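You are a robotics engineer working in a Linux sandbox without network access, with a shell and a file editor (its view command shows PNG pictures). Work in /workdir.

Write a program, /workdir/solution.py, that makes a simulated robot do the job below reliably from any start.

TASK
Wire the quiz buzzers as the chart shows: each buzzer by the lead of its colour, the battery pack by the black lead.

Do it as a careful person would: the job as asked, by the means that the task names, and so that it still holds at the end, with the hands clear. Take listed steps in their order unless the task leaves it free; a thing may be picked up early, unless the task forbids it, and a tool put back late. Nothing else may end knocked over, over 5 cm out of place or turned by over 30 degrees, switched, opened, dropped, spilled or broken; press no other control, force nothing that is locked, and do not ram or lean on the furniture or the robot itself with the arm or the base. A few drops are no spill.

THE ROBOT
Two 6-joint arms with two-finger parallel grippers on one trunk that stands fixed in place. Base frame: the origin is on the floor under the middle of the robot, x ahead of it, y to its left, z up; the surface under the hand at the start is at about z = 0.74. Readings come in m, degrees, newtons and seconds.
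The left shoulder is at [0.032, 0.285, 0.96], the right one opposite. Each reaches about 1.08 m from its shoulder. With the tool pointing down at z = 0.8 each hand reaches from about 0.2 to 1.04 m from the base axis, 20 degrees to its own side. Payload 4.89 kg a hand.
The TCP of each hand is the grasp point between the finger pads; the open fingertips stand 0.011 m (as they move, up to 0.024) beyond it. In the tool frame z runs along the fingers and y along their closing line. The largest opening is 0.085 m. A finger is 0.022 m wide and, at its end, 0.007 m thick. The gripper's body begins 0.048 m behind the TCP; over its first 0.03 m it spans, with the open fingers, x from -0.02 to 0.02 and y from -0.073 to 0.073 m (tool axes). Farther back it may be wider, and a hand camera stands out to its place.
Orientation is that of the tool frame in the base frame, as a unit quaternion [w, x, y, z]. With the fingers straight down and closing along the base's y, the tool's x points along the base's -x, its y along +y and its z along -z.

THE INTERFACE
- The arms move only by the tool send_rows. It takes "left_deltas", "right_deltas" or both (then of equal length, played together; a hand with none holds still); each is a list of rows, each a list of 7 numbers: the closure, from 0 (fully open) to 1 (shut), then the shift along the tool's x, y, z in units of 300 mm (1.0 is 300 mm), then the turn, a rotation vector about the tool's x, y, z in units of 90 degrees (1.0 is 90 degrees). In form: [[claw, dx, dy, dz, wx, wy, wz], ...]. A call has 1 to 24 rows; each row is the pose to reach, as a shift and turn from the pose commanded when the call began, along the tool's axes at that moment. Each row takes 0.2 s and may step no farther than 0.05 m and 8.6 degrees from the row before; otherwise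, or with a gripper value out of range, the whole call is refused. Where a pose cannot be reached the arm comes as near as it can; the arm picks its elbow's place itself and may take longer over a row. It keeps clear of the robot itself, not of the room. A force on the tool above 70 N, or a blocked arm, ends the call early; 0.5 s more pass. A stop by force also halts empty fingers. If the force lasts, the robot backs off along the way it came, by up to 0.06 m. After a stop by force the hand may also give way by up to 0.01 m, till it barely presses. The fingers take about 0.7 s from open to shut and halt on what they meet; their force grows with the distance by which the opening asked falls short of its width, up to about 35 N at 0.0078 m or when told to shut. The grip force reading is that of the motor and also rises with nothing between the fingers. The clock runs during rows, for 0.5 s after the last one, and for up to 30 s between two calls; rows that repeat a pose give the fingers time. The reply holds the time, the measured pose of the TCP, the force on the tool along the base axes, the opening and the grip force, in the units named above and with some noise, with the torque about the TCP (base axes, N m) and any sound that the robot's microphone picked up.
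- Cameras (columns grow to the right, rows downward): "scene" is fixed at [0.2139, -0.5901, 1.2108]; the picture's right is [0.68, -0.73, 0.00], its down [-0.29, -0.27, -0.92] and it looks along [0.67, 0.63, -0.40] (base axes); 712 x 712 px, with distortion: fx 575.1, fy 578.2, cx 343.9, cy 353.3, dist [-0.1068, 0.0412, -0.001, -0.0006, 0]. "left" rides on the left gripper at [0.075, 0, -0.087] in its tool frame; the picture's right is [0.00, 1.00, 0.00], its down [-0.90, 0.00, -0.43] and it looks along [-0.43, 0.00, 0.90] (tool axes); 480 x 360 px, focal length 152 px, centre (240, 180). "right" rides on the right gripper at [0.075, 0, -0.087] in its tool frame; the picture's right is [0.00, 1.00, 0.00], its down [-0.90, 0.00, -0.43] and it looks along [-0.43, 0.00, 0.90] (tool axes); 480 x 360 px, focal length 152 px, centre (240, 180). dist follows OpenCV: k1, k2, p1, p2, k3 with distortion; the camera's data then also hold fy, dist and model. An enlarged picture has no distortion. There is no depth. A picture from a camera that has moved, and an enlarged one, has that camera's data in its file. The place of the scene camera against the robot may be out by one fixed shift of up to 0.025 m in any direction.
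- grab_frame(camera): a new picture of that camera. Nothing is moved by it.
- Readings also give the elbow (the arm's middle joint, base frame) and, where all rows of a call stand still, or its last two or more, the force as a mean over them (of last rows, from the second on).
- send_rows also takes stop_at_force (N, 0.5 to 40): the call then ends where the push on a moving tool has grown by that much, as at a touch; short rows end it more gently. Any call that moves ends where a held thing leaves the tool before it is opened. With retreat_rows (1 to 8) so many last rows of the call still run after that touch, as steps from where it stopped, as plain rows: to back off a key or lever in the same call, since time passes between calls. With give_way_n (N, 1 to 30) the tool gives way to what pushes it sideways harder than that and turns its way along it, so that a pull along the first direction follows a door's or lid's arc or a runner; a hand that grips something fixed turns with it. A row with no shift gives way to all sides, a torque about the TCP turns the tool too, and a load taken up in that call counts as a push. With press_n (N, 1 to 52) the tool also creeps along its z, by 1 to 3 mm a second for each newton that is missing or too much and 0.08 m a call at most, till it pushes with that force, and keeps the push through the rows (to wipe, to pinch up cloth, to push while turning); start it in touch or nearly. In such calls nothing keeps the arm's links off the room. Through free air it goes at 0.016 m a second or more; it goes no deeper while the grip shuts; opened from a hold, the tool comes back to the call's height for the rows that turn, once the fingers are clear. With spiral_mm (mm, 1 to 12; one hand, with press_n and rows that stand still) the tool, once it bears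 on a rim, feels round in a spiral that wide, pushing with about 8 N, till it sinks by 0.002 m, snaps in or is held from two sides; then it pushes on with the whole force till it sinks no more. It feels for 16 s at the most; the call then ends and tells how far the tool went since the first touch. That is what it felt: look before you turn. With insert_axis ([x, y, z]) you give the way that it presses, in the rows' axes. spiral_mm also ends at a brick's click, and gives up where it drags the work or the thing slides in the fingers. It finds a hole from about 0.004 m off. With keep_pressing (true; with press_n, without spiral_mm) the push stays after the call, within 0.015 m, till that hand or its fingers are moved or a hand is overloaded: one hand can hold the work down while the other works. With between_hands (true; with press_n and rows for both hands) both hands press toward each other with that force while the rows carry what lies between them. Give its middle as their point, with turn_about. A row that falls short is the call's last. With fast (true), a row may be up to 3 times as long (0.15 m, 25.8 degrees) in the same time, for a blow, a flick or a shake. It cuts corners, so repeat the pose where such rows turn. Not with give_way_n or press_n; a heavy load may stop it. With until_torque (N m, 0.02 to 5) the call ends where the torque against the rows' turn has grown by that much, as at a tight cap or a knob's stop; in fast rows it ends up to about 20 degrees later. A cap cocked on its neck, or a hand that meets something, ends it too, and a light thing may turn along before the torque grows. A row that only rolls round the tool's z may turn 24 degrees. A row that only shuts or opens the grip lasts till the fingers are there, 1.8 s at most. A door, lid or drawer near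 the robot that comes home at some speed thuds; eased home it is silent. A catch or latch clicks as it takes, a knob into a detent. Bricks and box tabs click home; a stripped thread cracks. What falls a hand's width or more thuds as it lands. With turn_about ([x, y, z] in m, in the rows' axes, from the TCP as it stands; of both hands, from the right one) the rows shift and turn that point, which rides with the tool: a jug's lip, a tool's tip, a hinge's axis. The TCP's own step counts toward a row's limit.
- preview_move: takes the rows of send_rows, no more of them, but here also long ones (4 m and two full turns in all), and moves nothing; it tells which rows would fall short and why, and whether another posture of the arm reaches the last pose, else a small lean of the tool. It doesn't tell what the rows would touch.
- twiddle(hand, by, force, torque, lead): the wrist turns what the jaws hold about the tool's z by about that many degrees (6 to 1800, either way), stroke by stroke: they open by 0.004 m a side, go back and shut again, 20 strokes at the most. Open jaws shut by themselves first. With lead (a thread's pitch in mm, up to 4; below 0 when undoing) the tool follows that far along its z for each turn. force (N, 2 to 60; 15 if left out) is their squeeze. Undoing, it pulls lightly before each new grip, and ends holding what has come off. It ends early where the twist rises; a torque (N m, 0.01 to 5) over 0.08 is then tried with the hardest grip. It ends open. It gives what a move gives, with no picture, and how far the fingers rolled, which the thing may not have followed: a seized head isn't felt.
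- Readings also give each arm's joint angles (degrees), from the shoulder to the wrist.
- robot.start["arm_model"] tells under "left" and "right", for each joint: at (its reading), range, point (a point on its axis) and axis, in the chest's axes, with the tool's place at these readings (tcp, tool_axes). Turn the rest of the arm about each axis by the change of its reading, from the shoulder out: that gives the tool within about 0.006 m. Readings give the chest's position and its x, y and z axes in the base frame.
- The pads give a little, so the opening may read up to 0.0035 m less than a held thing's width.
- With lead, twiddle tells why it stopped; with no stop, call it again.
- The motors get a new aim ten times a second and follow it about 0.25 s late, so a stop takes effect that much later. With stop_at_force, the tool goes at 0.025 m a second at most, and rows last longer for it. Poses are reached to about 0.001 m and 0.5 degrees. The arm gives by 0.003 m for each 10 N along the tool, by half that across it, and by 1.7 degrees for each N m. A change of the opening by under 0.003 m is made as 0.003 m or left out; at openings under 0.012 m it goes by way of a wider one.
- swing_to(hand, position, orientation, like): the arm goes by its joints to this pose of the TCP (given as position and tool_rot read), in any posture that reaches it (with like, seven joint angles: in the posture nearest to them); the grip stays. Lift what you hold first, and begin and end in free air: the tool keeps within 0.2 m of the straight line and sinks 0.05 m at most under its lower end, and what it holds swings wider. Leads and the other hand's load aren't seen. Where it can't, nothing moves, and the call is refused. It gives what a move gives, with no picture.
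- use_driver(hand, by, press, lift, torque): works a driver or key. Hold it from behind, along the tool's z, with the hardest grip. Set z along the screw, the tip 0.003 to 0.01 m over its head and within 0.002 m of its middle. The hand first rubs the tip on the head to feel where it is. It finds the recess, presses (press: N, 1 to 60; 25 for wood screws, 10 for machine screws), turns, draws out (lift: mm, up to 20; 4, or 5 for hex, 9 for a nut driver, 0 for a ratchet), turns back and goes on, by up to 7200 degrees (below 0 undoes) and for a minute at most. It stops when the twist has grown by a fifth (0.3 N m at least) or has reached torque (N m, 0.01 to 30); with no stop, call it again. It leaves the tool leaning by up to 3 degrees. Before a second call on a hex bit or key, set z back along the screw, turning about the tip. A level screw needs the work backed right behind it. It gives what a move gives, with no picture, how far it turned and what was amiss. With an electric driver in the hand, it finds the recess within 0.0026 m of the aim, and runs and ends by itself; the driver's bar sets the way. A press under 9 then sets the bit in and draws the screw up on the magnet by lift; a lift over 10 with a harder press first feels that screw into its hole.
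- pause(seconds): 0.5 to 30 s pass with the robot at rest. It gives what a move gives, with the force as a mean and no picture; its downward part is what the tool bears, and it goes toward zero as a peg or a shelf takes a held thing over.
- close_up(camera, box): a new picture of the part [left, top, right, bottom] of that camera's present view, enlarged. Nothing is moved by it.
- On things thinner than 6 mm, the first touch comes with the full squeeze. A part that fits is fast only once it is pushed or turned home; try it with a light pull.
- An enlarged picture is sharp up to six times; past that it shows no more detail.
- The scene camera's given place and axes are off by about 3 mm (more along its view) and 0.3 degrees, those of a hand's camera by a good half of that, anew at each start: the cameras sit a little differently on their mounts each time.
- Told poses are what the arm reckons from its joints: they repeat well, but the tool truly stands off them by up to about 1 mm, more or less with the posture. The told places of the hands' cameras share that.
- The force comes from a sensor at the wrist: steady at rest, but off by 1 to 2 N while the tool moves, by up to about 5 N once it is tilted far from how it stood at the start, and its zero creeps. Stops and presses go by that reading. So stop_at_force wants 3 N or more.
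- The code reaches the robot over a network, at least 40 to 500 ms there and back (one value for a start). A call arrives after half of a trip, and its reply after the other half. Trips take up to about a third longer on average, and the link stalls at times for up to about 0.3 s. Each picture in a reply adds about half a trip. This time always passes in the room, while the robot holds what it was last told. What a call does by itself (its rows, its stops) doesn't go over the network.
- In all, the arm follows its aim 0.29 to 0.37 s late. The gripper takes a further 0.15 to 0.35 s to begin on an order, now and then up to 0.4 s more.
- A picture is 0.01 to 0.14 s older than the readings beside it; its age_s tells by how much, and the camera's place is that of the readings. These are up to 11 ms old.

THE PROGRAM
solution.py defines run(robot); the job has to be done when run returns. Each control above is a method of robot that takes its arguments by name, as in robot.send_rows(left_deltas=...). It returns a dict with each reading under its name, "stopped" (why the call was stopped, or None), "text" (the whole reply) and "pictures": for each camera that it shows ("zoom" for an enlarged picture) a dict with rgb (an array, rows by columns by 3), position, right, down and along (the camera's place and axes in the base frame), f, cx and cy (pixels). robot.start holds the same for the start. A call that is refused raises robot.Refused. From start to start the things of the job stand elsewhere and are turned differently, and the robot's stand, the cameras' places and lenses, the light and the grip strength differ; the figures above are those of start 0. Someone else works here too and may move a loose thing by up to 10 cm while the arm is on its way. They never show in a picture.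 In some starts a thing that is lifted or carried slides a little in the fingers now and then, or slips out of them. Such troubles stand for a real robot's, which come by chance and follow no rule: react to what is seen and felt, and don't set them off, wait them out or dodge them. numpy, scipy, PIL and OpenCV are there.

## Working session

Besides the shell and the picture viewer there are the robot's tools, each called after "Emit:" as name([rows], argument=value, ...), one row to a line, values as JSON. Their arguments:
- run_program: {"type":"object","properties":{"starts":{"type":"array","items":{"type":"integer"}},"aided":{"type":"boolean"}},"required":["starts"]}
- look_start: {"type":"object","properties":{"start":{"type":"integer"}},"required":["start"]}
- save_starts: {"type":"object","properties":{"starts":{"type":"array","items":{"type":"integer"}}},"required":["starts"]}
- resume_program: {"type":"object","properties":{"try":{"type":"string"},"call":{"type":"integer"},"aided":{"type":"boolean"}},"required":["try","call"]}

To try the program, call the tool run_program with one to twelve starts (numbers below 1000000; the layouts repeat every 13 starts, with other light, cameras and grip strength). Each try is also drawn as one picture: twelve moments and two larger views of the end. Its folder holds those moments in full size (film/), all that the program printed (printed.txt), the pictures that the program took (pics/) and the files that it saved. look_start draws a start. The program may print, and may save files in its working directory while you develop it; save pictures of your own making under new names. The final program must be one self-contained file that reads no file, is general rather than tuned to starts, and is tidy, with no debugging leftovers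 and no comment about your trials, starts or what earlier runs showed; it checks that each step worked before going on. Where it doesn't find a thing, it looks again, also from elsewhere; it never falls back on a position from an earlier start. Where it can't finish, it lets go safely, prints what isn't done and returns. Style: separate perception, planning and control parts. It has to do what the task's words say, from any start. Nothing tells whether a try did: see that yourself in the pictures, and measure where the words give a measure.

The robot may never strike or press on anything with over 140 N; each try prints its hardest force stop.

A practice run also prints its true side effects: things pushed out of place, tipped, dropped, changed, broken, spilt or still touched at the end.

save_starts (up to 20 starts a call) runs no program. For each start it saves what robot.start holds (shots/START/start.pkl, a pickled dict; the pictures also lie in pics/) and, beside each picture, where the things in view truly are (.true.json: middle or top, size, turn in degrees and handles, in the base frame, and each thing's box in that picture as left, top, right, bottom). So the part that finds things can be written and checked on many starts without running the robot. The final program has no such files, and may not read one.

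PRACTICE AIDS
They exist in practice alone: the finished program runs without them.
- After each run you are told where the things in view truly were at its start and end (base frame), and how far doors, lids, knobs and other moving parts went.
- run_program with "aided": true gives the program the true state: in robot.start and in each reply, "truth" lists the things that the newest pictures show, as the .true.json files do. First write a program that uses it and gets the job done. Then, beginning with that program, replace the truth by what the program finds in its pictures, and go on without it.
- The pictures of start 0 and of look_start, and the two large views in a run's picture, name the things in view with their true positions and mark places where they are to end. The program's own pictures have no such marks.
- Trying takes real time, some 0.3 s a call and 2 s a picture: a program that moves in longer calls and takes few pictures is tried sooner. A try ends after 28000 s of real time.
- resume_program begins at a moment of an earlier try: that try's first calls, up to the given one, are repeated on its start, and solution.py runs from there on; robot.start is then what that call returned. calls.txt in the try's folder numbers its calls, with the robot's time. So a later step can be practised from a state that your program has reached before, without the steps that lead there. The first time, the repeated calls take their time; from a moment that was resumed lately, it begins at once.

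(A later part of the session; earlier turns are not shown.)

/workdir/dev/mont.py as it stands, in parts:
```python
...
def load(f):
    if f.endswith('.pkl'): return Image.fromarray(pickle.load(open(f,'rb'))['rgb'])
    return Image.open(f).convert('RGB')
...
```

```bash
cd /workdir && cat src/e_control.py src/f_job.py
```

```text
# ======================================================================================
# Control
# ======================================================================================

FULL_OPENING = 0.0853
GUARD_FORCE = 6.0


class Setback(Exception):
    """A step has not worked. The hand is made free, and the step is tried afresh."""


def require(condition, problem):
    if not condition:
        raise Setback(problem)


class Hand:
    """One arm with its gripper and camera."""

    def __init__(self, robot, side):
        self.robot, self.side = robot, side
        self.reading = start = robot.start
        self.arm = Arm(start["arm_model"][side], start["chest position"], start["chest axes"])
        self.first_view, self.first_pose = View(start["pictures"][side]), self.pose
        self.commanded = self.pose
        self.table_colour = None
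        self.closure = 0.0
        self.held = None    # the plug in the fingers, in tool axes

    @property
    def pose(self):
        w, x, y, z = self.reading[f"{self.side}_tool_rot"]
        return pose_of(self.reading[f"{self.side}_position"],
                       Rotation.from_quat([x, y, z, w]).as_matrix())

    @property
    def opening(self):
        return self.reading[f"{self.side}_grip_width"]

    @property
    def holds_plug(self):
        return self.closure == 1.0 and abs(self.opening - PLUG_BODY[1]) < 0.0025

    def send(self, poses, **options):
        """Plays the poses as rows. Tells whether they all ran."""
        start, axes = self.commanded, tool_axes(self.commanded)
        rows = [[self.closure, *((pose[:3] - start[:3]) @ axes / 0.3).tolist(),
                 *(Rotation.from_matrix(axes.T @ tool_axes(pose)).as_rotvec() * 2 / np.pi).tolist()]
                for pose in poses]
        self.reading = self.robot.send_rows(**{f"{self.side}_deltas": rows}, **options)
        ran = not self.reading["stopped"] and self.off(poses[-1]) < 0.008
        self.commanded = poses[-1] if ran and "press_n" not in options else self.pose
        return ran

    def move(self, goal, via=(), guard=None):
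        """Goes to the goal through the via points, turning on the way. Tells whether it got there.

        With a guard it goes slowly, stops at that force, and ends on the goal precisely.
        """
        start, goal = self.arm.unwound(self.commanded), self.arm.unwound(goal)
        points = np.vstack([start[:3], *via, goal[:3]])
        covered = np.cumsum(np.linalg.norm(np.diff(points, axis=0), axis=1) + 1e-6)
        path = [start]
        for point, share in zip(points[1:], covered / covered[-1]):
            corner = np.r_[point, start[3:] + (goal[3:] - start[3:]) * share]
            change = corner - path[-1]
            count = max(np.linalg.norm(change[:3]) / (0.025 if guard else 0.04),
                        np.abs(change[3:]).sum() / 7.0)
            path.extend(np.linspace(path[-1], corner, int(count) + 2)[1:])
        options = {"stop_at_force": guard} if guard else {}
        for first in range(1, len(path), 22):
            part = path[first:first + 22]
            if not self.send(part + part[-1:] * 2, **options):
                return False
        if guard and self.off(goal) > 0.0006:
            self.commanded = self.pose
            return self.send([goal, goal], **options)
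        return True

    def off(self, pose):
        """How far the tool is from the pose; a degree counts as four millimetres."""
        turn = Rotation.from_matrix(tool_axes(self.pose).T @ tool_axes(pose)).magnitude()
        return max(np.linalg.norm(self.pose[:3] - pose[:3]), 0.004 * (np.degrees(turn) - 0.4))

    def aim_fingers(self, opening):
        """Sets the opening that the next rows ask for."""
        self.closure = float(np.clip(1 - opening / FULL_OPENING, 0, 1))

    def grip(self, opening):
        self.aim_fingers(opening)
        self.send([self.commanded] * 3)

    def press(self, along, force, **options):
        """Pushes the tool along a direction of the room. Tells whether something snapped home."""
        axis = (along @ tool_axes(self.pose)).tolist()
        self.send([self.commanded] * 6, press_n=force, insert_axis=axis, **options)
        return any(line.startswith("heard") and ("snap" in line or "click" in line)
                   for line in self.reading["text"].splitlines())

    def look(self, target, zoom):
        """An enlarged picture around the target."""
        if self.table_colour is None:
            whole = self.robot.grab_frame(camera=self.side)["pictures"][self.side]
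            self.table_colour = View(whole).table_colour
        local = (target - self.pose[:3]) @ tool_axes(self.pose)
        pixel = self.first_view.project(self.first_pose[:3] + tool_axes(self.first_pose) @ local)
        whole = np.array(self.first_view.shape[::-1])
        size = np.round(whole / zoom)
        corner = np.clip(np.round(pixel - size / 2), 0, whole - size)
        reply = self.robot.close_up(camera=self.side, box=[int(v) for v in (*corner, *(corner + size))])
        return View(reply["pictures"]["zoom"], self.table_colour)

    def look_at(self, target, zoom, back, height, side=0.0):
        """Goes to a viewpoint with open fingers and looks at the target."""
        pose = viewpoint(self.arm, target, back, height, side)
        require(pose is not None, "no viewpoint is in reach")
        self.aim_fingers(FULL_OPENING)
        require(self.move(pose), "the way to a viewpoint is blocked")
        return self.look(target, zoom)

    def rise(self):
        """Backs out along the fingers, then goes up to travel height."""
        if self.pose[2] < TRAVEL_Z - 0.002:
            clear = backed_off(self.pose, min(0.05, TRAVEL_Z - self.pose[2]))
            return self.move(at_travel_height(clear), via=[clear[:3]], guard=2 * GUARD_FORCE)
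        return True

    def park(self):
        place = np.array([0.45, 0.56 if self.side == "left" else -0.56, 1.05, 0, 0, 0])
        if self.off(place) > 0.02:
            self.aim_fingers(FULL_OPENING)
            self.move(place)


# -- The job ----------------------------------------------------------------------------

SEARCH_SPOTS = [np.array([x, y, TABLE_Z]) for x in (0.82, 0.62, 0.98) for y in (0.05, 0.33, -0.23)]
ATTEMPTS = 8


class Wiring:
    """Surveys the table, then connects lead after lead and checks the result."""

    def __init__(self, robot):
        self.hands = {side: Hand(robot, side) for side in ("left", "right")}
        self.boxes = {}
        self.last_seen = {}     # lead colour -> where its loose plugs were
        self.plugged = {}       # socket name -> the plug in it

    @property
    def fixtures(self):
        return ([part for box in self.boxes.values() for part in box.parts()]
                + [plug.box() for plug in self.plugged.values()])

    def lookalikes(self, colour):
        return lookalikes(colour, self.boxes, self.plugged.values())

    def use(self, side):
        """The hand of this side, with the other one out of its way."""
        for hand in self.hands.values():
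            if hand.side != side:
                hand.park()
        return self.hands[side]

    def hand_near(self, place):
        return self.use("left" if place[1] > 0.0 else "right")

    def overview(self, spot):
        return self.hand_near(spot).look_at(spot, zoom=1.25, back=0.04, height=0.36)

    # -- Survey

    def survey(self):
        """Finds the housings, and notes where the leads lie."""
        for spot in SEARCH_SPOTS:
            view = self.overview(spot)
            guesses = [guess for name in BOX_SIZES for _, guess in spot_boxes(view, name)[:1]]
            for guess in sorted(guesses, key=lambda box: -box.centre[1]):
                taken = any(box.distance(guess.centre) < 0.02 for box in self.boxes.values())
                if guess.name not in self.boxes and not taken:
                    with suppress(Setback):
                        self.measure_box(guess)
            for colour in LEADS:
                self.loose_plugs(view, colour, spot)
            if len(self.boxes) == len(BOX_SIZES):
                break
        self.boxes = squared_up(self.boxes)

    def measure_box(self, guess):
        hand = self.hand_near(guess.centre)
        zoom = 2.0 if guess.name == "unit" else 3.5
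        views = [hand.look_at(guess.centre, zoom, back, height)
                 for back, height in ((0.11, 0.27), (0.22, 0.19))]
        box = fit_box(views, guess)
        labels = UNIT_SOCKETS if guess.name == "unit" else [None]
        if box is not None and any(find_socket(views[1], box.socket(label), 0.005) for label in labels):
            self.boxes[box.name] = box

    def read_chart(self):
        """The unit's socket for each lead, as far as the chart behind the unit can be read."""
        numbers = {}
        middle = self.boxes["unit"].centre + [0.29, 0.0, 0.16]
        for side, back, zoom in (("left", 0.40, 3.5), ("right", 0.42, 3.5), ("left", 0.55, 4.0)):
            hand = self.use(side)
            for shift in ([0, 0, 0], [0, -0.14, 0], [0, 0.14, 0], [0, -0.3, 0], [0, 0.3, 0]):
                view = (hand.look(middle + shift, zoom) if any(shift)
                        else hand.look_at(middle, zoom, back, height=0.13))
                numbers.update(read_chart(view))
                if sorted(numbers.values()) == [1, 2, 3, 4]:
                    return {**numbers, "black": "DC"}
        return {**completed(numbers), "black": "DC"}

    # -- Finding and taking a plug

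    def loose_plugs(self, view, colour, spot):
        plugs = [plug for _, plug in spot_plugs(view, colour, self.lookalikes(colour), spot, (0.2, 0.42))]
        if plugs:
            self.last_seen[colour] = plugs[0].centre
        return plugs[:3]

    def sightings(self, colour, socket):
        """Yields each loose plug of the colour with close views of it, looking wider and wider."""
        hint = self.last_seen.get(colour, socket.mouth)
        known = []
        for spot in sorted(SEARCH_SPOTS, key=lambda spot: np.linalg.norm((spot - hint) * [1.5, 1, 0])):
            guesses = self.loose_plugs(self.overview(spot), colour, spot)
            for guess in sorted(guesses, key=lambda plug: np.linalg.norm(plug.centre - socket.mouth)):
                if any(np.linalg.norm(guess.centre - centre) < 0.015 for centre in known):
                    continue
                hand = self.hand_near(guess.centre)
                views = [hand.look_at(guess.centre, 3.0, 0.03, 0.22, side) for side in (-0.04, 0.04)]
                plug = measure_plug(views, guess, self.lookalikes(colour))
                if plug is not None:
                    known.append(plug.centre)
                    yield plug, views

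    def neighbours(self, plug, view):
        """Boxes around the other loose plugs that a close view shows."""
        others = [other for colour in LEADS for _, other
                  in spot_plugs(view, colour, self.lookalikes(colour), plug.centre, (0.075, 0.075))]
        return [other.box() for other in others if other.colour != plug.colour
                or np.linalg.norm(other.centre - plug.centre) > 0.014]

    def plan_grasp(self, plug, views, socket):
        """The hand and grasp to take the plug with, or None."""
        loose = self.neighbours(plug, views[-1])
        for side in ("left", "right")[::1 if plug.centre[1] > 0.0 else -1]:
            grasp = choose_grasp(self.hands[side].arm, plug, self.fixtures, loose,
                                 lambda points: cord_cover(views, plug, points), socket)
            if grasp is not None:
                return side, plug, grasp
        return None

    def fetch(self, colour, socket):
        """Takes a loose plug of the colour, if possible so that it can go straight into the socket."""
        expected = 2 - sum(plug.colour == colour for plug in self.plugged.values())
        seen = []
        for plug, views in itertools.islice(self.sightings(colour, socket), expected):
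            plan = self.plan_grasp(plug, views, socket)
            if plan is not None:
                return self.take(*plan)
            seen.append((plug, views))
        for plug, views in seen:
            plan = self.plan_grasp(plug, views, None)
            if plan is not None:
                return self.take(*plan)
        raise Setback("its plug cannot be grasped" if seen else "its plug is not to be seen")

    def take(self, side, plug, grasp):
        hand = self.use(side)
        hand.aim_fingers(grasp.opening)
        require(hand.move(approach(grasp)), "the way to the plug is blocked")
        require(hand.move(backed_off(grasp.pose, 0.035), guard=GUARD_FORCE), "the hand met something")
        view = hand.look(plug.centre, 4.0)
        seen, support = fit_plug([view], plug, [0.004, 0.004, 0, 0, 0, 4],
                                 [0.005, 0.003, 0.002, 0.001], past_fingers=True)
        require(support[0] > 0.35 and np.linalg.norm(seen.centre - plug.centre) < 0.006,
                "the plug has been moved")
        pose = shifted(grasp.pose, seen.centre - plug.centre)
        hand.move(pose, via=[backed_off(pose, 0.028)[:3]], guard=GUARD_FORCE)
        require(hand.off(pose) < 0.003, "the fingers came down on something")
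        hand.grip(0.0)
        require(hand.holds_plug, "the fingers did not close on the plug alone")
        hand.held = self.see_held(hand, grasp.held, [0.004, 0.002, 0.0005, 0, 1, 0])
        require(hand.rise() and hand.holds_plug, "the plug did not come up")
        return hand

    def see_held(self, hand, held, spread, view=None):
        """How the plug sits in the fingers."""
        plug = in_room(held, hand.pose)
        view = view or hand.look(plug.at(0.01), 4.0)
        plug, support = fit_plug([view], plug, spread, [0.005, 0.003, 0.002, 0.001, 0.001],
                                 past_fingers=True)
        return in_tool(plug, hand.pose)

    # -- Plugging in

    def carry(self, hand, goal, anchor):
        """Brings the held plug to travel height above the goal."""
        via = carrying_way(hand.pose, goal, list(self.boxes.values()), anchor)
        arrived = hand.move(at_travel_height(goal), via, guard=GUARD_FORCE)
        require(hand.holds_plug, "the plug slipped out of the fingers")
        require(arrived, "the lead is caught")

    def plug_in(self, hand, socket, home):
        inward = direction(socket.heading)
        standoff = PIN_LENGTH[hand.held.colour] + 0.012
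        require(hand.move(shifted(home, -standoff * inward), guard=GUARD_FORCE),
                "the way down to the socket is blocked")
        view = hand.look(socket.mouth - 0.6 * standoff * inward, 3.5)
        hand.held = self.see_held(hand, hand.held, [0.004, 0.001, 0.002, 0, 4, 0], view)
        seen = find_socket(view, socket, 0.006, past_fingers=True) or socket
        home = home_pose(hand.arm, hand.held, seen, self.fixtures, margin=0.0)
        require(home is not None, "the plug has slid in the fingers")
        require(hand.move(shifted(home, (0.008 - standoff) * inward), guard=GUARD_FORCE),
                "the way to the socket is blocked")
        snapped = hand.press(inward, 24.0, spiral_mm=4.0)
        short = (home[:3] - hand.pose[:3]) @ inward
        if not snapped and short < 0.8 * PIN_LENGTH[hand.held.colour]:
            snapped = hand.press(inward, 32.0)
        if not snapped:
            hand.move(shifted(hand.pose, -standoff * inward), guard=30.0)
            raise Setback("the plug did not snap in")
        self.plugged[socket.name] = Plug(hand.held.colour, socket.seat(), turned(socket.heading))
        self.let_go(hand)

    def let_go(self, hand):
        hand.grip(RELEASE_OPENING)
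        hand.held = None
        hand.rise()

    def lay_down(self, hand, socket, anchor, attempt):
        """Puts the held plug on the table, in the open if it can be brought there."""
        pose = resting_pose(hand.arm, hand.held, socket, self.fixtures, [], attempt)
        if pose is not None and hand.rise():
            with suppress(Setback):
                self.carry(hand, pose, anchor)
                hand.move(pose, guard=GUARD_FORCE)
        self.last_seen[hand.held.colour] = hand.pose[:3]
        self.let_go(hand)

    def connect(self, colour, socket, anchor):
        """Puts a loose plug of the lead into the socket; anchor is where its other plug sits."""
        problem = None
        for attempt in range(ATTEMPTS):
            try:
                hand = self.fetch(colour, socket)
                home = home_pose(hand.arm, hand.held, socket, self.fixtures, margin=0.0)
                require(home is not None, "the plug cannot be put in from this grasp")
                standoff = PIN_LENGTH[colour] + 0.012
                self.carry(hand, shifted(home, -standoff * direction(socket.heading)), anchor)
                self.plug_in(hand, socket, home)
                return
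            except Setback as setback:
                problem = setback
                for hand in self.hands.values():
                    if hand.held is not None and hand.holds_plug:
                        self.lay_down(hand, socket, anchor, attempt)
                    elif hand.pose[2] < TRAVEL_Z - 0.002:
                        self.let_go(hand)
                    hand.held = None
        raise Setback(problem)

    def do(self):
        self.survey()
        chart = self.read_chart()
        unit = self.boxes["unit"]
        order = sorted(chart, key=lambda colour: abs(
            self.boxes.get(colour, self.boxes["battery"]).centre[1] - unit.centre[1]))
        for colour in order:
            near, far = unit.socket(chart[colour]), self.boxes.get(colour, self.boxes["battery"]).socket()
            try:
                self.connect(colour, near, None)
                self.connect(colour, far, near)
            except Setback as problem:
                print(f"Not done: the {colour} lead, because {problem}.")
        for hand in self.hands.values():
            hand.park()


def run(robot):
    Wiring(robot).do()
```

```bash
cd /workdir && cat dev/shim.py dev/build.sh tmp/x1.py; cat dev/lg
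```

```text
# ---------------- dev shim (not in the final file) ----------------
import time as _time, pickle as _pickle, traceback as _tb, re as _re
np.set_printoptions(precision=4,suppress=True,linewidth=250)
_log=open('log.txt','w'); _state={'n':0,'t':0,'truth':None}
def LOG(*a):
    print(f"[{_state['n']} t{_state['t']:.0f}]",*a,file=_log,flush=True)
def _short(x):
    if isinstance(x,Plug): return f'{x.colour}{np.round(x.centre*1000,1)}h{x.heading:.1f}p{x.pitch:.1f}'
    if isinstance(x,Box): return f'{x.name}{np.round(x.centre*1000,1)}h{x.heading:.1f}'
    if isinstance(x,Socket): return f'{x.name}{np.round(x.mouth*1000,1)}'
    if isinstance(x,Grasp): return f'G{np.round(x.pose[:3]*1000,1)}{np.round(x.pose[3:])}w{x.opening*1000:.0f}'
    if isinstance(x,(list,tuple)): return '('+', '.join(_short(y) for y in x)+')'
    if isinstance(x,(float,np.floating)): return f'{x:.2f}'
    if isinstance(x,np.ndarray): return str(np.round(x,4))
    if isinstance(x,(View,Hand,Wiring,Arm)): return '.'
    return str(x)[:160]
class _Robot:
    def __init__(s,r):
        s._r=r; s.Refused=r.Refused; s.start=dict(r.start)
        if 'arm_model' not in s.start: s.start['arm_model']=_pickle.load(open('/workdir/shots/0/start.pkl','rb'))['arm_model']
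    def __getattr__(s,name):
        def call(**k):
            _state['n']+=1
            r=getattr(s._r,name)(**k)
            _state['t']=r.get('time',_state['t'])
            if r.get('truth'): _state['truth']=r['truth']
            if name=='send_rows':
                h='left' if 'left_deltas' in k else 'right'
                o={a:b for a,b in k.items() if 'deltas' not in a and a!='insert_axis'}
                extra=[l for l in r['text'].splitlines() if not _re.match(r'(left|right|chest|time)[_ :]',l)]
                LOG('  rows',h[0],len(k[h+'_deltas']),o or '',r[h+'_position'],'F',r[h+'_force'],'w',r[h+'_grip_width'],' | '.join(extra)[:420])
            elif name=='close_up':
                p=r['pictures']['zoom']; _pickle.dump(dict(p,truth=r.get('truth')),open(f"z{_state['n']:03d}.pkl",'wb')); LOG('  pic',f"z{_state['n']:03d}")
            elif name=='grab_frame':
                _pickle.dump(dict(r['pictures'][k['camera']]),open(f"g{_state['n']:03d}_{k['camera']}.pkl",'wb'))
            return r
        return call
def _trace(owner,name,args=None):
    f=owner[name] if isinstance(owner,dict) else getattr(owner,name)
    def g(*a,**k):
        t=_time.process_time()
        if args: LOG(name.upper(),_short([a[i] for i in args]))
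        r=f(*a,**k); dt=_time.process_time()-t
        if not args: LOG(name,'->',_short(r),f'cpu{dt:.1f}' if dt>1 else '')
        return r
    if isinstance(owner,dict): owner[name]=g
    else: setattr(owner,name,g)
for _n in ('fit_box','find_socket','read_chart','measure_plug','fit_plug','choose_grasp','resting_pose'): _trace(globals(),_n)
for _n in ('loose_plugs','see_held'): _trace(Wiring,_n)
_trace(Wiring,'connect',(1,2)); _trace(Wiring,'lay_down',(2,))
_init=Setback.__init__
def _si(s,*a): LOG('SETBACK',*a); _init(s,*a)
Setback.__init__=_si
_run=run
def run(robot):
    try: (globals().get('dev_run') or _run)(_Robot(robot))
    except Exception: LOG('CRASH',_tb.format_exc()); raise
    LOG('END')
#!/bin/sh
# dev/build.sh [final | extra.py]
cd /workdir
if [ "$1" = final ]; then cat src/*.py > solution.py; else cat src/*.py dev/shim.py $1 > solution.py; fi
python3 -c "import ast;ast.parse(open('solution.py').read())" && wc -l solution.py
def about(pose,point,pitch=0,yaw=0,shift=(0,0,0)):
    R=turned(yaw,pitch)
    return pose_of(point+R@(pose[:3]-point)+shift,R@tool_axes(pose))
def dev_run(robot):
    robot.start['pictures']=robot.grab_frame(camera='right')['pictures']
    h=Hand(robot,'right'); h.closure=1.0; h.table_colour=np.ones(3)
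    base=h.pose.copy(); base[2]=0.8040; X=np.array([1.,0,0]); mouth=np.array([0.8665,-0.042,0.78]); tip=mouth-0.008*X
    def truth():
        h.look(mouth-0.02*X,3.5)
        t=min([t for t in _state['truth'] if t['name']=='yellow plug'],key=lambda t:np.linalg.norm(np.array(t['centre'])-mouth))
        LOG('TRUE',t['centre'],t['tilt'],t['foot_top_z'],'tcp',h.pose)
    for dz,pitch,method in ((0.004,0,'wiggle'),(0.004,0,'give'),(-0.0035,0,'plain'),(0,4,'wiggle'),(0,-4,'wiggle'),(0,-7,'wiggle')):
        LOG('TRIAL',dz,pitch,method)
        p=about(base,tip,pitch,shift=(0,0,dz)); h.move(p,guard=20); truth()
        ok=h.press(X,24.0,spiral_mm=4.0); truth()
        ax=(X@tool_axes(h.pose)).tolist()
        if not ok:
            h.send([h.commanded]*10,press_n=24.0,insert_axis=ax); ok='snap' in h.reading['text']
        if not ok and method=='give':
            try:
                h.send([h.commanded]*15,press_n=24.0,insert_axis=ax,give_way_n=1.5); ok='snap' in h.reading['text']
            except robot.Refused as e: LOG('REFUSED',e)
        if not ok:
            for a in (3,-3,6,-6):
                c=h.commanded
                h.send([about(c,mouth+0.008*X,a*k/4) for k in (1,2,3,4,4,4,4,4,4,4)],press_n=24.0,insert_axis=ax); ok='snap' in h.reading['text']
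                if ok: break
                h.move(about(h.commanded,mouth+0.008*X,-a))
        truth()
        for g in (5.0,10.0,20.0,40.0):
            if h.move(np.r_[base[0],h.pose[1:]],guard=g): break
#!/bin/sh
awk -v a=$2 -v b=$3 '{n=substr($1,2)+0; if(n>=a&&n<=b) print}' runs/$1/log.txt | sed "s/{'stop_at_force': \([0-9]*\).0}/g\1/; s/the \(right\|left\) tool went since the first touch/went/; s/; the commanded pose.*//; s/stopped in row/stop/; s/the force on the tool changed by as much as was asked/FORCE/; s/it sank and bears again, or is held from two sides/sank/; s/  rows//; s/'//g" | cut -c1-${4:-220}
```

View /workdir/start0/pics/000_scene.png

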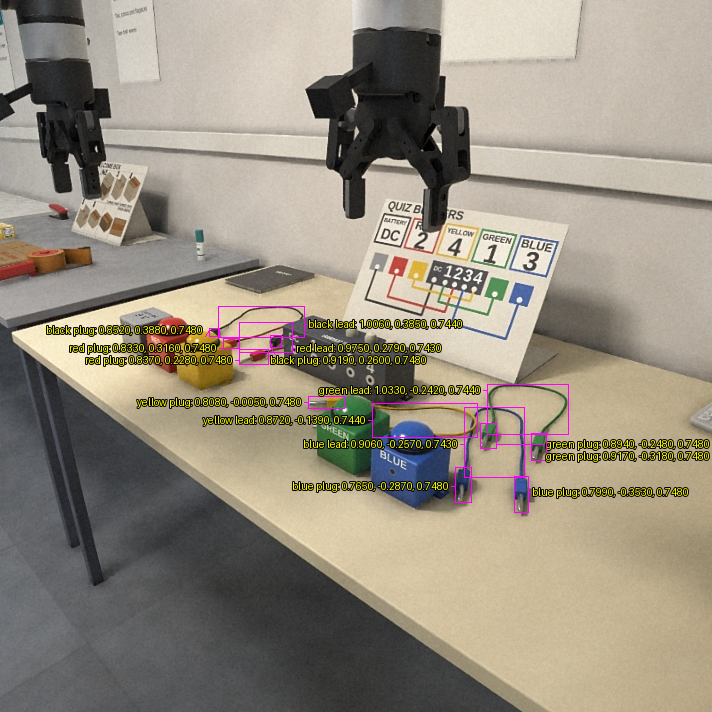

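```bash
cd /workdir && ls runs | head -50; ls runs/008_start3 | head -20; cat dev/lib.py dev/ed.py; cat tmp/t3.py; dev/lg 008_start3 0 110 200
```

```text
002_start0
003_start0
004_start0
005_start0
006_start1
006_start10
006_start11
006_start12
006_start2
006_start3
006_start4
006_start5
006_start6
006_start7
006_start8
006_start9
007_start3
008_start3
009_start3
calls.txt
film
film.png
g003_left.pkl
g015_right.pkl
log.txt
pics
printed.txt
solution.py
z004.pkl
z006.pkl
z008.pkl
z010.pkl
z012.pkl
z016.pkl
z018.pkl
z020.pkl
z022.pkl
z025.pkl
z027.pkl
import glob,sys,types
sys.path.insert(0,'/workdir/dev')
from geo import L,start_plugs
S=types.ModuleType('S'); sys.modules['S']=S
exec(compile(''.join(open(f).read() for f in sorted(glob.glob('/workdir/src/*.py'))),'/workdir/tmp/all.py','exec'),S.__dict__)
open('/workdir/tmp/all.py','w').write(''.join(open(f).read() for f in sorted(glob.glob('/workdir/src/*.py'))))
globals().update({k:v for k,v in S.__dict__.items() if not k.startswith('__')})
np.set_printoptions(precision=4,suppress=True,linewidth=200)
from PIL import Image, ImageDraw
def overlay(pic,pts,scale=2,col=(255,0,255),im=None):
    v=View(pic)
    if im is None: im=Image.fromarray(pic['rgb']).resize((int(480*scale),int(360*scale)),Image.BICUBIC)
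    d=ImageDraw.Draw(im)
    for u,w in v.project(np.array(pts).reshape(-1,3)):
        d.point(((u+.5)*scale,(w+.5)*scale),fill=col); d.point(((u+.5)*scale+1,(w+.5)*scale),fill=col)
    return im
def sheet(ims,out,cols):
    w=max(i.width for i in ims);h=max(i.height for i in ims)
    M=Image.new('RGB',(w*cols,h*((len(ims)+cols-1)//cols)))
    for k,i in enumerate(ims): M.paste(i,((k%cols)*w,(k//cols)*h))
    M.save(out)
def grey(m): return Image.fromarray(np.uint8(np.clip(m,0,1)*255)).convert('RGB')
def edit(p,*pairs):
    p='/workdir/src/'+p; s=open(p).read()
    for a,b in zip(pairs[::2],pairs[1::2]):
        assert s.count(a)==1,(s.count(a),a)
        s=s.replace(a,b)
    open(p,'w').write(s)
def between(p,a,b,new):
    p='/workdir/src/'+p; s=open(p).read()
    i=s.index(a); j=s.index(b,i+1) if b else len(s)
    open(p,'w').write(s[:i]+new+s[j:])
import sys,re,glob; sys.path.insert(0,'/workdir/dev')
from lib import *
D='runs/008_start3/'
tcs={f[-8:-4].strip('_'):View(L(f)).table_colour for f in glob.glob(D+'g*.pkl')}
lines=open(D+'log.txt').read().splitlines(); c=0
for k,l in enumerate(lines):
    if 'see_held' in l:
        c+=1
        n=int(l[1:].split()[0]); 
        p=L(D+f'z{n:03d}.pkl'); m=re.search(r'fit_plug -> \((\w+)\[(.*?)\]h(.*?)p(.*?),',lines[k-1]); cc=np.array(m.group(2).split(),float)/1000
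        if cc[2]>0.76: continue
        side='left' if ' rows l' in [x for x in lines[k-14:k] if ' rows ' in x][-1] else 'ight'
        t=min([t for t in p['truth'] if t['name']==m.group(1)+' plug'],key=lambda t:np.linalg.norm(np.array(t['centre'])-cc))
        v=View(p,tcs[side]); g=Plug(m.group(1),np.r_[cc[:2],0.748],turned(float(m.group(3))))
        r=measure_held(v,g)
        tc=np.array(t['centre'])-(0.01 if g.colour!='black' else 0)*g.axes[:,0]
        print(n,g.colour,side,t['tilt'],None if r is None else (np.round((r.centre-tc)@g.axes*1000,1).tolist(),round(float(r.pitch),1),pin_end(v,r) is not None))
[1 t3]  r 11  [0.4499, -0.5598, 1.0495] F [-0.1, -0.2, 0.0] w 0.0853 
[2 t6]  l 11  [0.8365, 0.0502, 1.0246] F [-0.1, 1.1, -0.3] w 0.0853 
[4 t6]   pic z004
[5 t10]  l 8  [0.7217, 0.2299, 0.9858] F [0.5, 0.8, -0.9] w 0.0853 
[6 t10]   pic z006
[7 t12]  l 6  [0.6273, 0.2289, 0.957] F [1.6, 1.5, -1.9] w 0.0853 
[8 t12]   pic z008
[8 t12] fit_box -> yellow[726.9 231.8 773. ]h-0.2 
[8 t12] find_socket -> yellow[692.6 231.9 780. ] 
[9 t16]  l 11  [0.8936, 0.0496, 0.9909] F [0.3, 0.9, -0.9] w 0.0853 
[10 t16]   pic z010
[11 t18]  l 6  [0.7987, 0.049, 0.9625] F [1.8, 1.6, -1.8] w 0.0853 
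[12 t18]   pic z012
[12 t18] fit_box -> unit[906.9  51.7 778. ]h-0.4 
[12 t18] find_socket -> unit socket DC[868.9 144.5 780. ] 
[13 t23]  l 18  [0.45, 0.5597, 1.0492] F [-0.1, 0.1, -0.2] w 0.0853 
[14 t26]  r 15  [0.7175, -0.126, 0.9853] F [-0.6, -1.2, -2.1] w 0.0853 
[16 t26]   pic z016
[17 t29]  r 6  [0.6232, -0.1263, 0.9569] F [-0.3, -0.5, -4.5] w 0.0853 
[18 t29]   pic z018
[18 t29] fit_box -> green[ 726.8 -132.5  773. ]h-0.0 
[18 t29] find_socket -> green[ 689.5 -132.5  780. ] 
[19 t31]  r 6  [0.7218, -0.2265, 0.9851] F [-0.7, -0.1, -1.7] w 0.0853 
[20 t31]   pic z020
[21 t34]  r 6  [0.6269, -0.2261, 0.9572] F [-0.1, -0.7, -4.9] w 0.0853 
[22 t34]   pic z022
[22 t34] fit_box -> blue[ 726.8 -232.4  773. ]h-0.1 
[22 t34] find_socket -> blue[ 689.7 -232.5  780. ] 
[22 t34] loose_plugs -> (red[813.5 263.  748. ]h-180.0p-0.0, red[815. 176. 748.]h-180.0p-0.0, red[758.  408.5 748. ]h45.0p0.0) 
[22 t34] loose_plugs -> (yellow[ 903.5 -188.5  748. ]h165.0p0.0, yellow[ 920. -118.  748.]h165.0p0.0) 
[22 t34] loose_plugs -> (green[ 848. -307.  748.]h-180.0p-0.0, green[ 840.5 -233.5  748. ]h-180.0p-0.0) 
[22 t34] loose_plugs -> () 
[22 t34] loose_plugs -> (black[809. 356. 748.]h165.0p0.0) 
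[23 t38]  r 12  [0.4495, -0.5599, 1.0496] F [0.1, 0.4, -1.1] w 0.0853 
[24 t42]  l 14  [0.8599, 0.3293, 1.0169] F [-0.6, 0.4, 0.0] w 0.0853 
[25 t42]   pic z025
[26 t45]  l 7  [0.7195, 0.4368, 0.9866] F [0.6, 0.9, -0.9] w 0.0853 
[27 t45]   pic z027
[28 t47]  l 6  [0.6251, 0.4366, 0.9578] F [1.8, 1.7, -1.7] w 0.0853 
[29 t47]   pic z029
[29 t47] fit_box -> battery[731.9 436.8 774. ]h0.1 
[29 t47] find_socket -> battery[691.7 436.7 780. ] 
[30 t50]  l 6  [0.7192, 0.3327, 0.9852] F [0.3, 1.4, -0.5] w 0.0853 
[31 t50]   pic z031
[32 t52]  l 6  [0.6251, 0.3323, 0.9567] F [1.6, 1.6, -2.0] w 0.0853 
[33 t52]   pic z033
[33 t52] fit_box -> red[727.2 331.8 773. ]h-0.1 
[33 t52] find_socket -> red[692.5 331.8 780. ] 
[33 t52] loose_plugs -> (red[813.5 175.5 748. ]h-180.0p-0.0, red[812.  262.5 748. ]h-180.0p-0.0) 
[33 t52] loose_plugs -> () 
[33 t52] loose_plugs -> () 
[33 t52] loose_plugs -> () 
[33 t52] loose_plugs -> (black[806.  355.5 748. ]h165.0p0.0, black[842. 495. 748.]h165.0p0.0) 
[34 t57]  l 13  [0.9046, 0.0516, 1.1067] F [1.8, 1.9, -2.8] w 0.0853 
[35 t57]   pic z035
[35 t57] read_chart -> {red: 2, yellow: 4} 
[36 t57]   pic z036
[36 t57] read_chart -> {red: 2, yellow: 4, green: 1, blue: 3} 
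[36 t57] CONNECT (yellow, unit socket 4[866.7 -40.2 780. ])
[37 t62]  l 20  [0.4502, 0.5597, 1.0495] F [0.2, 0.1, -0.3] w 0.0853 
[38 t66]  r 17  [0.9467, -0.2301, 1.0385] F [0.1, 0.1, -2.0] w 0.0853 
[39 t66]   pic z039
[39 t66] loose_plugs -> (yellow[ 904.5 -194.   748. ]h165.0p0.0, yellow[ 919.5 -120.5  748. ]h165.0p0.0) 
[40 t69]  r 6  [0.9516, -0.1608, 0.8991] F [0.1, -0.3, -1.2] w 0.0853 
[41 t69]   pic z041
[42 t71]  r 5  [0.9292, -0.08, 0.9103] F [0.4, -0.4, -2.1] w 0.0853 
[43 t71]   pic z043
[43 t71] fit_plug -> (yellow[ 919.4 -121.8  747.3]h167.7p-0.2, [0.93 0.94]) 
[43 t71] fit_plug -> (yellow[ 919.2 -121.8  748. ]h167.7p-0.0, [0.95 0.92]) 
[43 t71] measure_plug -> yellow[ 919.2 -121.8  748. ]h167.7p-0.0 
[43 t71] choose_grasp -> G[ 919.2 -127.7  771.1][168.   3. -14.]w34 
[44 t78]  r 24  [0.922, -0.1361, 0.8842] F [0.7, 0.2, -0.9] w 0.034 
[45 t81]  r 9  [0.9195, -0.1535, 0.875] F [0.0, 0.6, -0.1] w 0.034 
[46 t85]  r 5 g6 [0.9198, -0.1361, 0.8054] F [0.3, 0.6, 0.0] w 0.034 
[47 t86]  r 2 g6 [0.9191, -0.1369, 0.8047] F [0.3, 0.6, -0.1] w 0.034 
[48 t86]   pic z048
[48 t86] fit_plug -> (yellow[ 919.4 -120.   748. ]h166.7p-0.0, [0.9]) 
[49 t89]  r 5 g6 [0.9191, -0.1262, 0.7709] F [0.2, 0.8, 0.1] w 0.034 
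[50 t91]  r 3  [0.919, -0.1267, 0.7715] F [0.3, 0.5, 1.8] w 0.0173 
[51 t91]   pic z051
[51 t91] fit_plug -> (yellow[ 918.9 -120.6  748.2]h167.6p-0.1, [0.51]) 
[51 t91] see_held -> yellow[-0.1 -0.1 24.1]h-180.0p3.1 
[52 t96]  r 8 g12 [0.9188, -0.1392, 0.8743] F [0.3, 0.4, -1.6] w 0.0173 
[53 t98]  r 2 g12 [0.9187, -0.1392, 0.8754] F [0.4, 0.6, -1.2] w 0.0173 
[54 t104]  r 24 g6 [0.8196, -0.0663, 0.8749] F [0.2, 0.3, -1.0] w 0.0168 
[55 t107]  r 7 g6 [0.8084, -0.04, 0.8757] F [0.0, -0.8, 0.0] w 0.0168 
[56 t108]  r 2 g6 [0.8085, -0.0399, 0.8742] F [-0.1, -0.1, -0.6] w 0.0168 
[57 t112]  r 5 g6 [0.8079, -0.04, 0.8038] F [-0.2, -0.2, -0.7] w 0.0168 
[58 t112]   pic z058
[58 t112] fit_plug -> (yellow[812.5 -42.4 778.9]h-0.0p-4.9, [0.81]) 
[58 t112] see_held -> yellow[-3.2 -2.4 25.1]h-180.0p8.1 
[58 t112] find_socket -> unit socket 4[865.5 -44.8 780. ] 
[59 t114]  r 3 g6 [0.8095, -0.0423, 0.8044] F [0.4, -0.1, -0.9] w 0.0168 
[60 t122]  r 6 {press_n: 24.0, spiral_mm: 4.0} [0.8486, -0.0422, 0.8048] F [-2.5, 0.4, 0.0] w 0.016 went: [0.033, 0.0, 0.0009] | heard: snap | stop 6 (right hand): sank
[61 t124]  r 3  [0.8485, -0.0423, 0.8041] F [-0.2, 0.0, -0.3] w 0.026 
[62 t128]  r 5 g12 [0.8479, -0.0422, 0.8745] F [-0.1, 0.0, -1.0] w 0.026 
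[62 t128] CONNECT (yellow, yellow[690.9 231.9 780. ])
[63 t130]  r 9  [0.9474, -0.23, 1.0385] F [-0.1, -0.5, -1.7] w 0.0848 
[64 t130]   pic z064
[64 t130] loose_plugs -> (yellow[ 831.  -225.5  748. ]h-165.0p-0.0) 
[65 t133]  r 7  [0.883, -0.2659, 0.8874] F [0.1, -0.3, -0.8] w 0.0848 
[66 t133]   pic z066
[67 t135]  r 5  [0.8826, -0.1859, 0.8868] F [-0.2, -0.8, -0.4] w 0.0848 
[68 t135]   pic z068
[68 t135] fit_plug -> (yellow[ 830.8 -225.9  748.6]h-168.6p-0.4, [0.92 0.97]) 
[68 t135] fit_plug -> (yellow[ 830.9 -226.   748. ]h-168.4p-0.0, [0.77 0.98]) 
[68 t135] measure_plug -> yellow[ 830.9 -226.   748. ]h-168.4p-0.0 
[68 t135] choose_grasp -> None cpu2.8
[68 t135] choose_grasp -> None cpu3.2
[68 t135] choose_grasp -> None cpu3.2
[68 t135] choose_grasp -> None cpu2.9
[68 t135] SETBACK its plug cannot be grasped
[69 t150]  r 6  [0.8605, -0.2301, 1.0169] F [0.2, 0.1, -0.1] w 0.0848 
[70 t150]   pic z070
[70 t150] loose_plugs -> (yellow[ 831.5 -227.   748. ]h-165.0p-0.0) 
[71 t153]  r 6  [0.884, -0.2671, 0.8871] F [0.3, -0.8, -0.1] w 0.0848 
[72 t153]   pic z072
[73 t155]  r 5  [0.8838, -0.1869, 0.8873] F [0.1, -0.9, -0.2] w 0.0848 
[74 t155]   pic z074
[74 t155] fit_plug -> (yellow[ 830.9 -225.9  748.4]h-168.1p0.3, [0.8  0.95]) 
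[74 t155] fit_plug -> (yellow[ 830.9 -226.   748. ]h-168.3p0.0, [0.77 0.96]) 
[74 t155] measure_plug -> yellow[ 830.9 -226.   748. ]h-168.3p0.0 
[74 t155] choose_grasp -> None cpu2.8
[74 t155] choose_grasp -> None cpu3.1
[74 t155] choose_grasp -> None cpu2.9
[74 t155] choose_grasp -> None cpu2.6
[74 t155] SETBACK its plug cannot be grasped
[75 t169]  r 6  [0.8601, -0.2301, 1.0173] F [0.0, -0.5, -0.4] w 0.0848 
[76 t169]   pic z076
[76 t169] loose_plugs -> (yellow[ 831.5 -227.   748. ]h-165.0p-0.0) 
[77 t171]  r 6  [0.8836, -0.2672, 0.8873] F [-0.5, 0.0, -0.4] w 0.0848 
[78 t171]   pic z078
[79 t174]  r 5  [0.8832, -0.1871, 0.8871] F [-0.1, -0.7, -0.8] w 0.0848 
[80 t174]   pic z080
[80 t174] fit_plug -> (yellow[ 831.  -225.9  748.4]h-168.2p-0.0, [0.81 0.98]) 
[80 t174] fit_plug -> (yellow[ 831.1 -226.   748. ]h-168.3p0.0, [0.76 0.99]) 
[80 t174] measure_plug -> yellow[ 831.1 -226.   748. ]h-168.3p0.0 
[80 t174] choose_grasp -> None cpu3.5
[80 t174] choose_grasp -> None cpu2.6
[80 t174] choose_grasp -> None cpu3.4
[80 t174] choose_grasp -> None cpu3.9
[80 t174] SETBACK its plug cannot be grasped
[81 t190]  r 6  [0.8603, -0.23, 1.0173] F [0.0, 0.1, -1.0] w 0.0848 
[82 t190]   pic z082
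[82 t190] loose_plugs -> (yellow[ 831.5 -225.5  748. ]h-165.0p-0.0) 
[83 t192]  r 6  [0.8837, -0.2661, 0.8876] F [0.2, 0.2, -0.1] w 0.0848 
[84 t192]   pic z084
[85 t194]  r 5  [0.8835, -0.1854, 0.887] F [0.6, -0.6, -0.6] w 0.0848 
[86 t194]   pic z086
[86 t194] fit_plug -> (yellow[ 830.7 -225.8  748.8]h-168.4p-0.0, [0.88 0.96]) 
[86 t194] fit_plug -> (yellow[ 830.8 -225.9  748. ]h-168.5p0.0, [0.73 0.99]) 
[86 t194] measure_plug -> yellow[ 830.8 -225.9  748. ]h-168.5p0.0 
[86 t194] choose_grasp -> None cpu3.8
[86 t194] choose_grasp -> None cpu3.0
[86 t194] choose_grasp -> None cpu2.7
[86 t194] choose_grasp -> None cpu3.0
[86 t194] SETBACK its plug cannot be grasped
[87 t210]  r 6  [0.8606, -0.23, 1.0174] F [0.1, 0.5, -0.6] w 0.0848 
[88 t210]   pic z088
[88 t210] loose_plugs -> (yellow[ 831.5 -227.   748. ]h-165.0p-0.0) 
[89 t213]  r 6  [0.884, -0.2674, 0.8869] F [0.2, -0.3, -0.4] w 0.0848 
[90 t213]   pic z090
[91 t215]  r 5  [0.8835, -0.1871, 0.8872] F [-0.4, -0.8, -1.1] w 0.0848 
[92 t215]   pic z092
[92 t215] fit_plug -> (yellow[ 830.8 -225.8  748.9]h-168.4p-0.7, [0.85 1.  ]) 
[92 t215] fit_plug -> (yellow[ 830.9 -225.9  748. ]h-168.4p-0.0, [0.76 1.  ]) 
[92 t215] measure_plug -> yellow[ 830.9 -225.9  748. ]h-168.4p-0.0 
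[92 t215] choose_grasp -> None cpu4.8
[92 t215] choose_grasp -> None cpu4.8
[92 t215] choose_grasp -> None cpu4.8
[92 t215] choose_grasp -> None cpu4.7
[92 t215] SETBACK its plug cannot be grasped
[93 t237]  r 6  [0.8599, -0.2302, 1.0172] F [0.4, 0.3, -0.6] w 0.0848 
[94 t237]   pic z094
[94 t237] loose_plugs -> (yellow[ 831.5 -227.   748. ]h-165.0p-0.0) 
[95 t240]  r 6  [0.8841, -0.267, 0.8874] F [0.3, 0.1, -0.1] w 0.0848 
[96 t240]   pic z096
[97 t242]  r 5  [0.8836, -0.1872, 0.8873] F [0.1, -0.7, -0.7] w 0.0848 
[98 t242]   pic z098
[98 t242] fit_plug -> (yellow[ 831.  -226.   748.5]h-168.3p-0.4, [0.81 0.96]) 
[98 t242] fit_plug -> (yellow[ 831.  -226.1  748. ]h-168.4p0.0, [0.78 0.98]) 
[98 t242] measure_plug -> yellow[ 831.  -226.1  748. ]h-168.4p0.0 
[98 t242] choose_grasp -> None cpu3.4
[98 t242] choose_grasp -> None cpu3.2
[98 t242] choose_grasp -> None cpu4.8
[98 t242] choose_grasp -> None cpu3.8
[98 t242] SETBACK its plug cannot be grasped
[99 t260]  r 6  [0.8605, -0.2299, 1.0174] F [0.2, 0.2, -1.3] w 0.0848 
[100 t260]   pic z100
[100 t260] loose_plugs -> (yellow[ 831.5 -227.   748. ]h-165.0p-0.0) 
[101 t262]  r 6  [0.8839, -0.2671, 0.8875] F [0.0, 0.1, 0.0] w 0.0848 
[102 t262]   pic z102
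[103 t264]  r 5  [0.8843, -0.187, 0.8872] F [-0.1, -0.8, -1.0] w 0.0848 
[104 t264]   pic z104
[104 t264] fit_plug -> (yellow[ 830.9 -225.8  748.1]h-168.4p1.1, [0.85 0.98]) 
[104 t264] fit_plug -> (yellow[ 831.  -225.9  748. ]h-168.6p0.0, [0.75 0.98]) 
[104 t264] measure_plug -> yellow[ 831.  -225.9  748. ]h-168.6p0.0 
[104 t264] choose_grasp -> None cpu3.9
[104 t264] choose_grasp -> None cpu3.6
[104 t264] choose_grasp -> None cpu4.0
[104 t264] choose_grasp -> None cpu3.9
[104 t264] SETBACK its plug cannot be grasped
[105 t283]  r 6  [0.8602, -0.2304, 1.0173] F [0.5, 0.2, -0.8] w 0.0848 
[106 t283]   pic z106
[106 t283] loose_plugs -> (yellow[ 831.5 -227.   748. ]h-165.0p-0.0) 
[107 t285]  r 6  [0.8845, -0.2672, 0.8875] F [-0.5, 0.0, -0.5] w 0.0848 
[108 t285]   pic z108
[109 t287]  r 5  [0.8843, -0.1872, 0.8873] F [-0.3, -0.7, -0.4] w 0.0848 
[110 t287]   pic z110
[110 t287] fit_plug -> (yellow[ 830.9 -226.   748.6]h-168.2p-0.0, [0.84 0.94]) 
[110 t287] fit_plug -> (yellow[ 831.  -226.1  748. ]h-168.3p0.0, [0.73 0.96]) 
[110 t287] measure_plug -> yellow[ 831.  -226.1  748. ]h-168.3p0.0 
[110 t287] choose_grasp -> None cpu3.1
[110 t287] choose_grasp -> None cpu3.1
[110 t287] choose_grasp -> None cpu3.2
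[110 t287] choose_grasp -> None cpu3.1
[110 t287] SETBACK its plug cannot be grasped
[110 t287] SETBACK its plug cannot be grasped
[110 t287] CONNECT (green, unit socket 1[866.9  91.8 780. ])
```

```bash
cd /workdir && grep -n "caught" runs/008_start3/log.txt | head; dev/lg 008_start3 0 2000 170 | grep -B14 -A3 "lead is caught" | head -40; python3 - <<'E'
import pickle,glob,numpy as np
for s in range(13):
    try: d=pickle.load(open(f'shots/{s}/start.pkl','rb'))
    except Exception as e: print(s,e); continue
    p=d['pictures']['scene']; print(s,np.round(p['position'],2),np.round(p['along'],2),round(p['f']),d['left_position'],d['right_position'])
E
```

```text
570:[349 t1140] SETBACK the lead is caught
[341 t1088] fit_plug -> (red[638.5 332.6 776.9]h-0.2p-0.7, [0.79]) 
[341 t1088] see_held -> red[-7.8  1.4 26. ]h-180.0p11.3 
[341 t1088] find_socket -> red[689.1 331.  780. ] 
[342 t1090]  l 3 g6 [0.6275, 0.3297, 0.8044] F [-0.6, 1.1, -1.9] w 0.016 
[343 t1098]  l 6 {press_n: 24.0, spiral_mm: 4.0} [0.6521, 0.3298, 0.8016] F [-2.3, 0.8, -0.4] w 0.016 went: [0.0148, -0.0003, -0.0023] | stop 6 (left hand): sank
[344 t1100]  l 6 {press_n: 32.0} [0.6542, 0.3295, 0.8015] F [-27.5, 2.8, 4.4] w 0.016 
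[345 t1103]  l 4 g30 [0.621, 0.3292, 0.8005] F [-0.1, 0.8, -0.7] w 0.016 
[345 t1103] SETBACK the plug did not snap in
[345 t1103] LAY_DOWN (red[691.2 331.9 780. ])
[345 t1103] resting_pose -> [ 0.5886  0.4107  0.773  -0.0907 11.2627  0.    ] 
[346 t1108]  l 7 g12 [0.6135, 0.3296, 0.8755] F [-1.1, 0.3, -1.6] w 0.016 
[347 t1109]  l 2 g12 [0.6142, 0.3289, 0.8747] F [-0.7, 0.5, -1.3] w 0.016 
[348 t1130]  l 24 g6 [0.6542, 0.1879, 0.8748] F [-0.6, 0.5, -0.4] w 0.016 
[349 t1140]  l 12 g6 [0.5925, 0.4006, 0.874] F [2.3, -2.4, -1.5] w 0.016 stop 11 (left hand): FORCE
[349 t1140] SETBACK the lead is caught
[350 t1142]  l 3  [0.5925, 0.4004, 0.874] F [0.1, 0.9, -0.4] w 0.0255 
[351 t1145]  l 7  [0.6594, 0.3301, 1.018] F [-0.6, 0.7, -0.7] w 0.0853 
[352 t1145]   pic z352
0 [ 0.21 -0.59  1.21] [ 0.67  0.63 -0.4 ] 575 [0.5292, 0.1839, 1.1021] [0.6403, -0.2543, 1.1038]
1 [0.4  0.82 1.26] [ 0.52 -0.73 -0.45] 756 [0.5157, 0.2197, 1.0888] [0.5187, -0.2141, 1.0408]
2 [0.25 1.16 1.3 ] [ 0.48 -0.81 -0.35] 877 [0.528, 0.1867, 1.1249] [0.5171, -0.2922, 1.0343]
3 [0.13 0.64 1.16] [ 0.72 -0.61 -0.33] 555 [0.621, 0.3222, 1.0814] [0.5145, -0.2227, 1.0392]
4 [-0.35  1.23  1.36] [ 0.68 -0.67 -0.28] 877 [0.5353, 0.1657, 1.0724] [0.5122, -0.2279, 1.0824]
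5 [ 0.15 -0.53  1.18] [ 0.74  0.56 -0.38] 568 [0.5286, 0.1862, 1.1169] [0.5819, -0.2708, 1.0882]
6 [-0.41  1.09  1.49] [ 0.72 -0.58 -0.37] 877 [0.5931, 0.1868, 1.0513] [0.6597, -0.2566, 1.059]
7 [-0.17  0.83  1.25] [ 0.77 -0.58 -0.27] 766 [0.4979, 0.2563, 1.0821] [0.5275, -0.1887, 1.0682]
8 [-0.08  1.3   1.57] [ 0.54 -0.71 -0.45] 877 [0.6733, 0.2403, 1.0251] [0.6506, -0.3096, 1.0418]
9 [-0.08  0.92  1.24] [ 0.69 -0.67 -0.28] 758 [0.5301, 0.1815, 1.0899] [0.5353, -0.2778, 1.0942]
10 [-0.03  0.9   1.78] [ 0.57 -0.51 -0.65] 877 [0.3953, 0.6099, 1.0277] [0.6327, -0.2419, 1.0354]
11 [0.21 0.68 1.12] [ 0.68 -0.68 -0.27] 534 [0.5826, 0.3041, 1.0442] [0.5111, -0.2299, 1.0415]
12 [0.22 0.58 1.21] [ 0.74 -0.56 -0.38] 566 [0.6342, 0.3207, 1.1261] [0.6996, -0.354, 1.0236]
```

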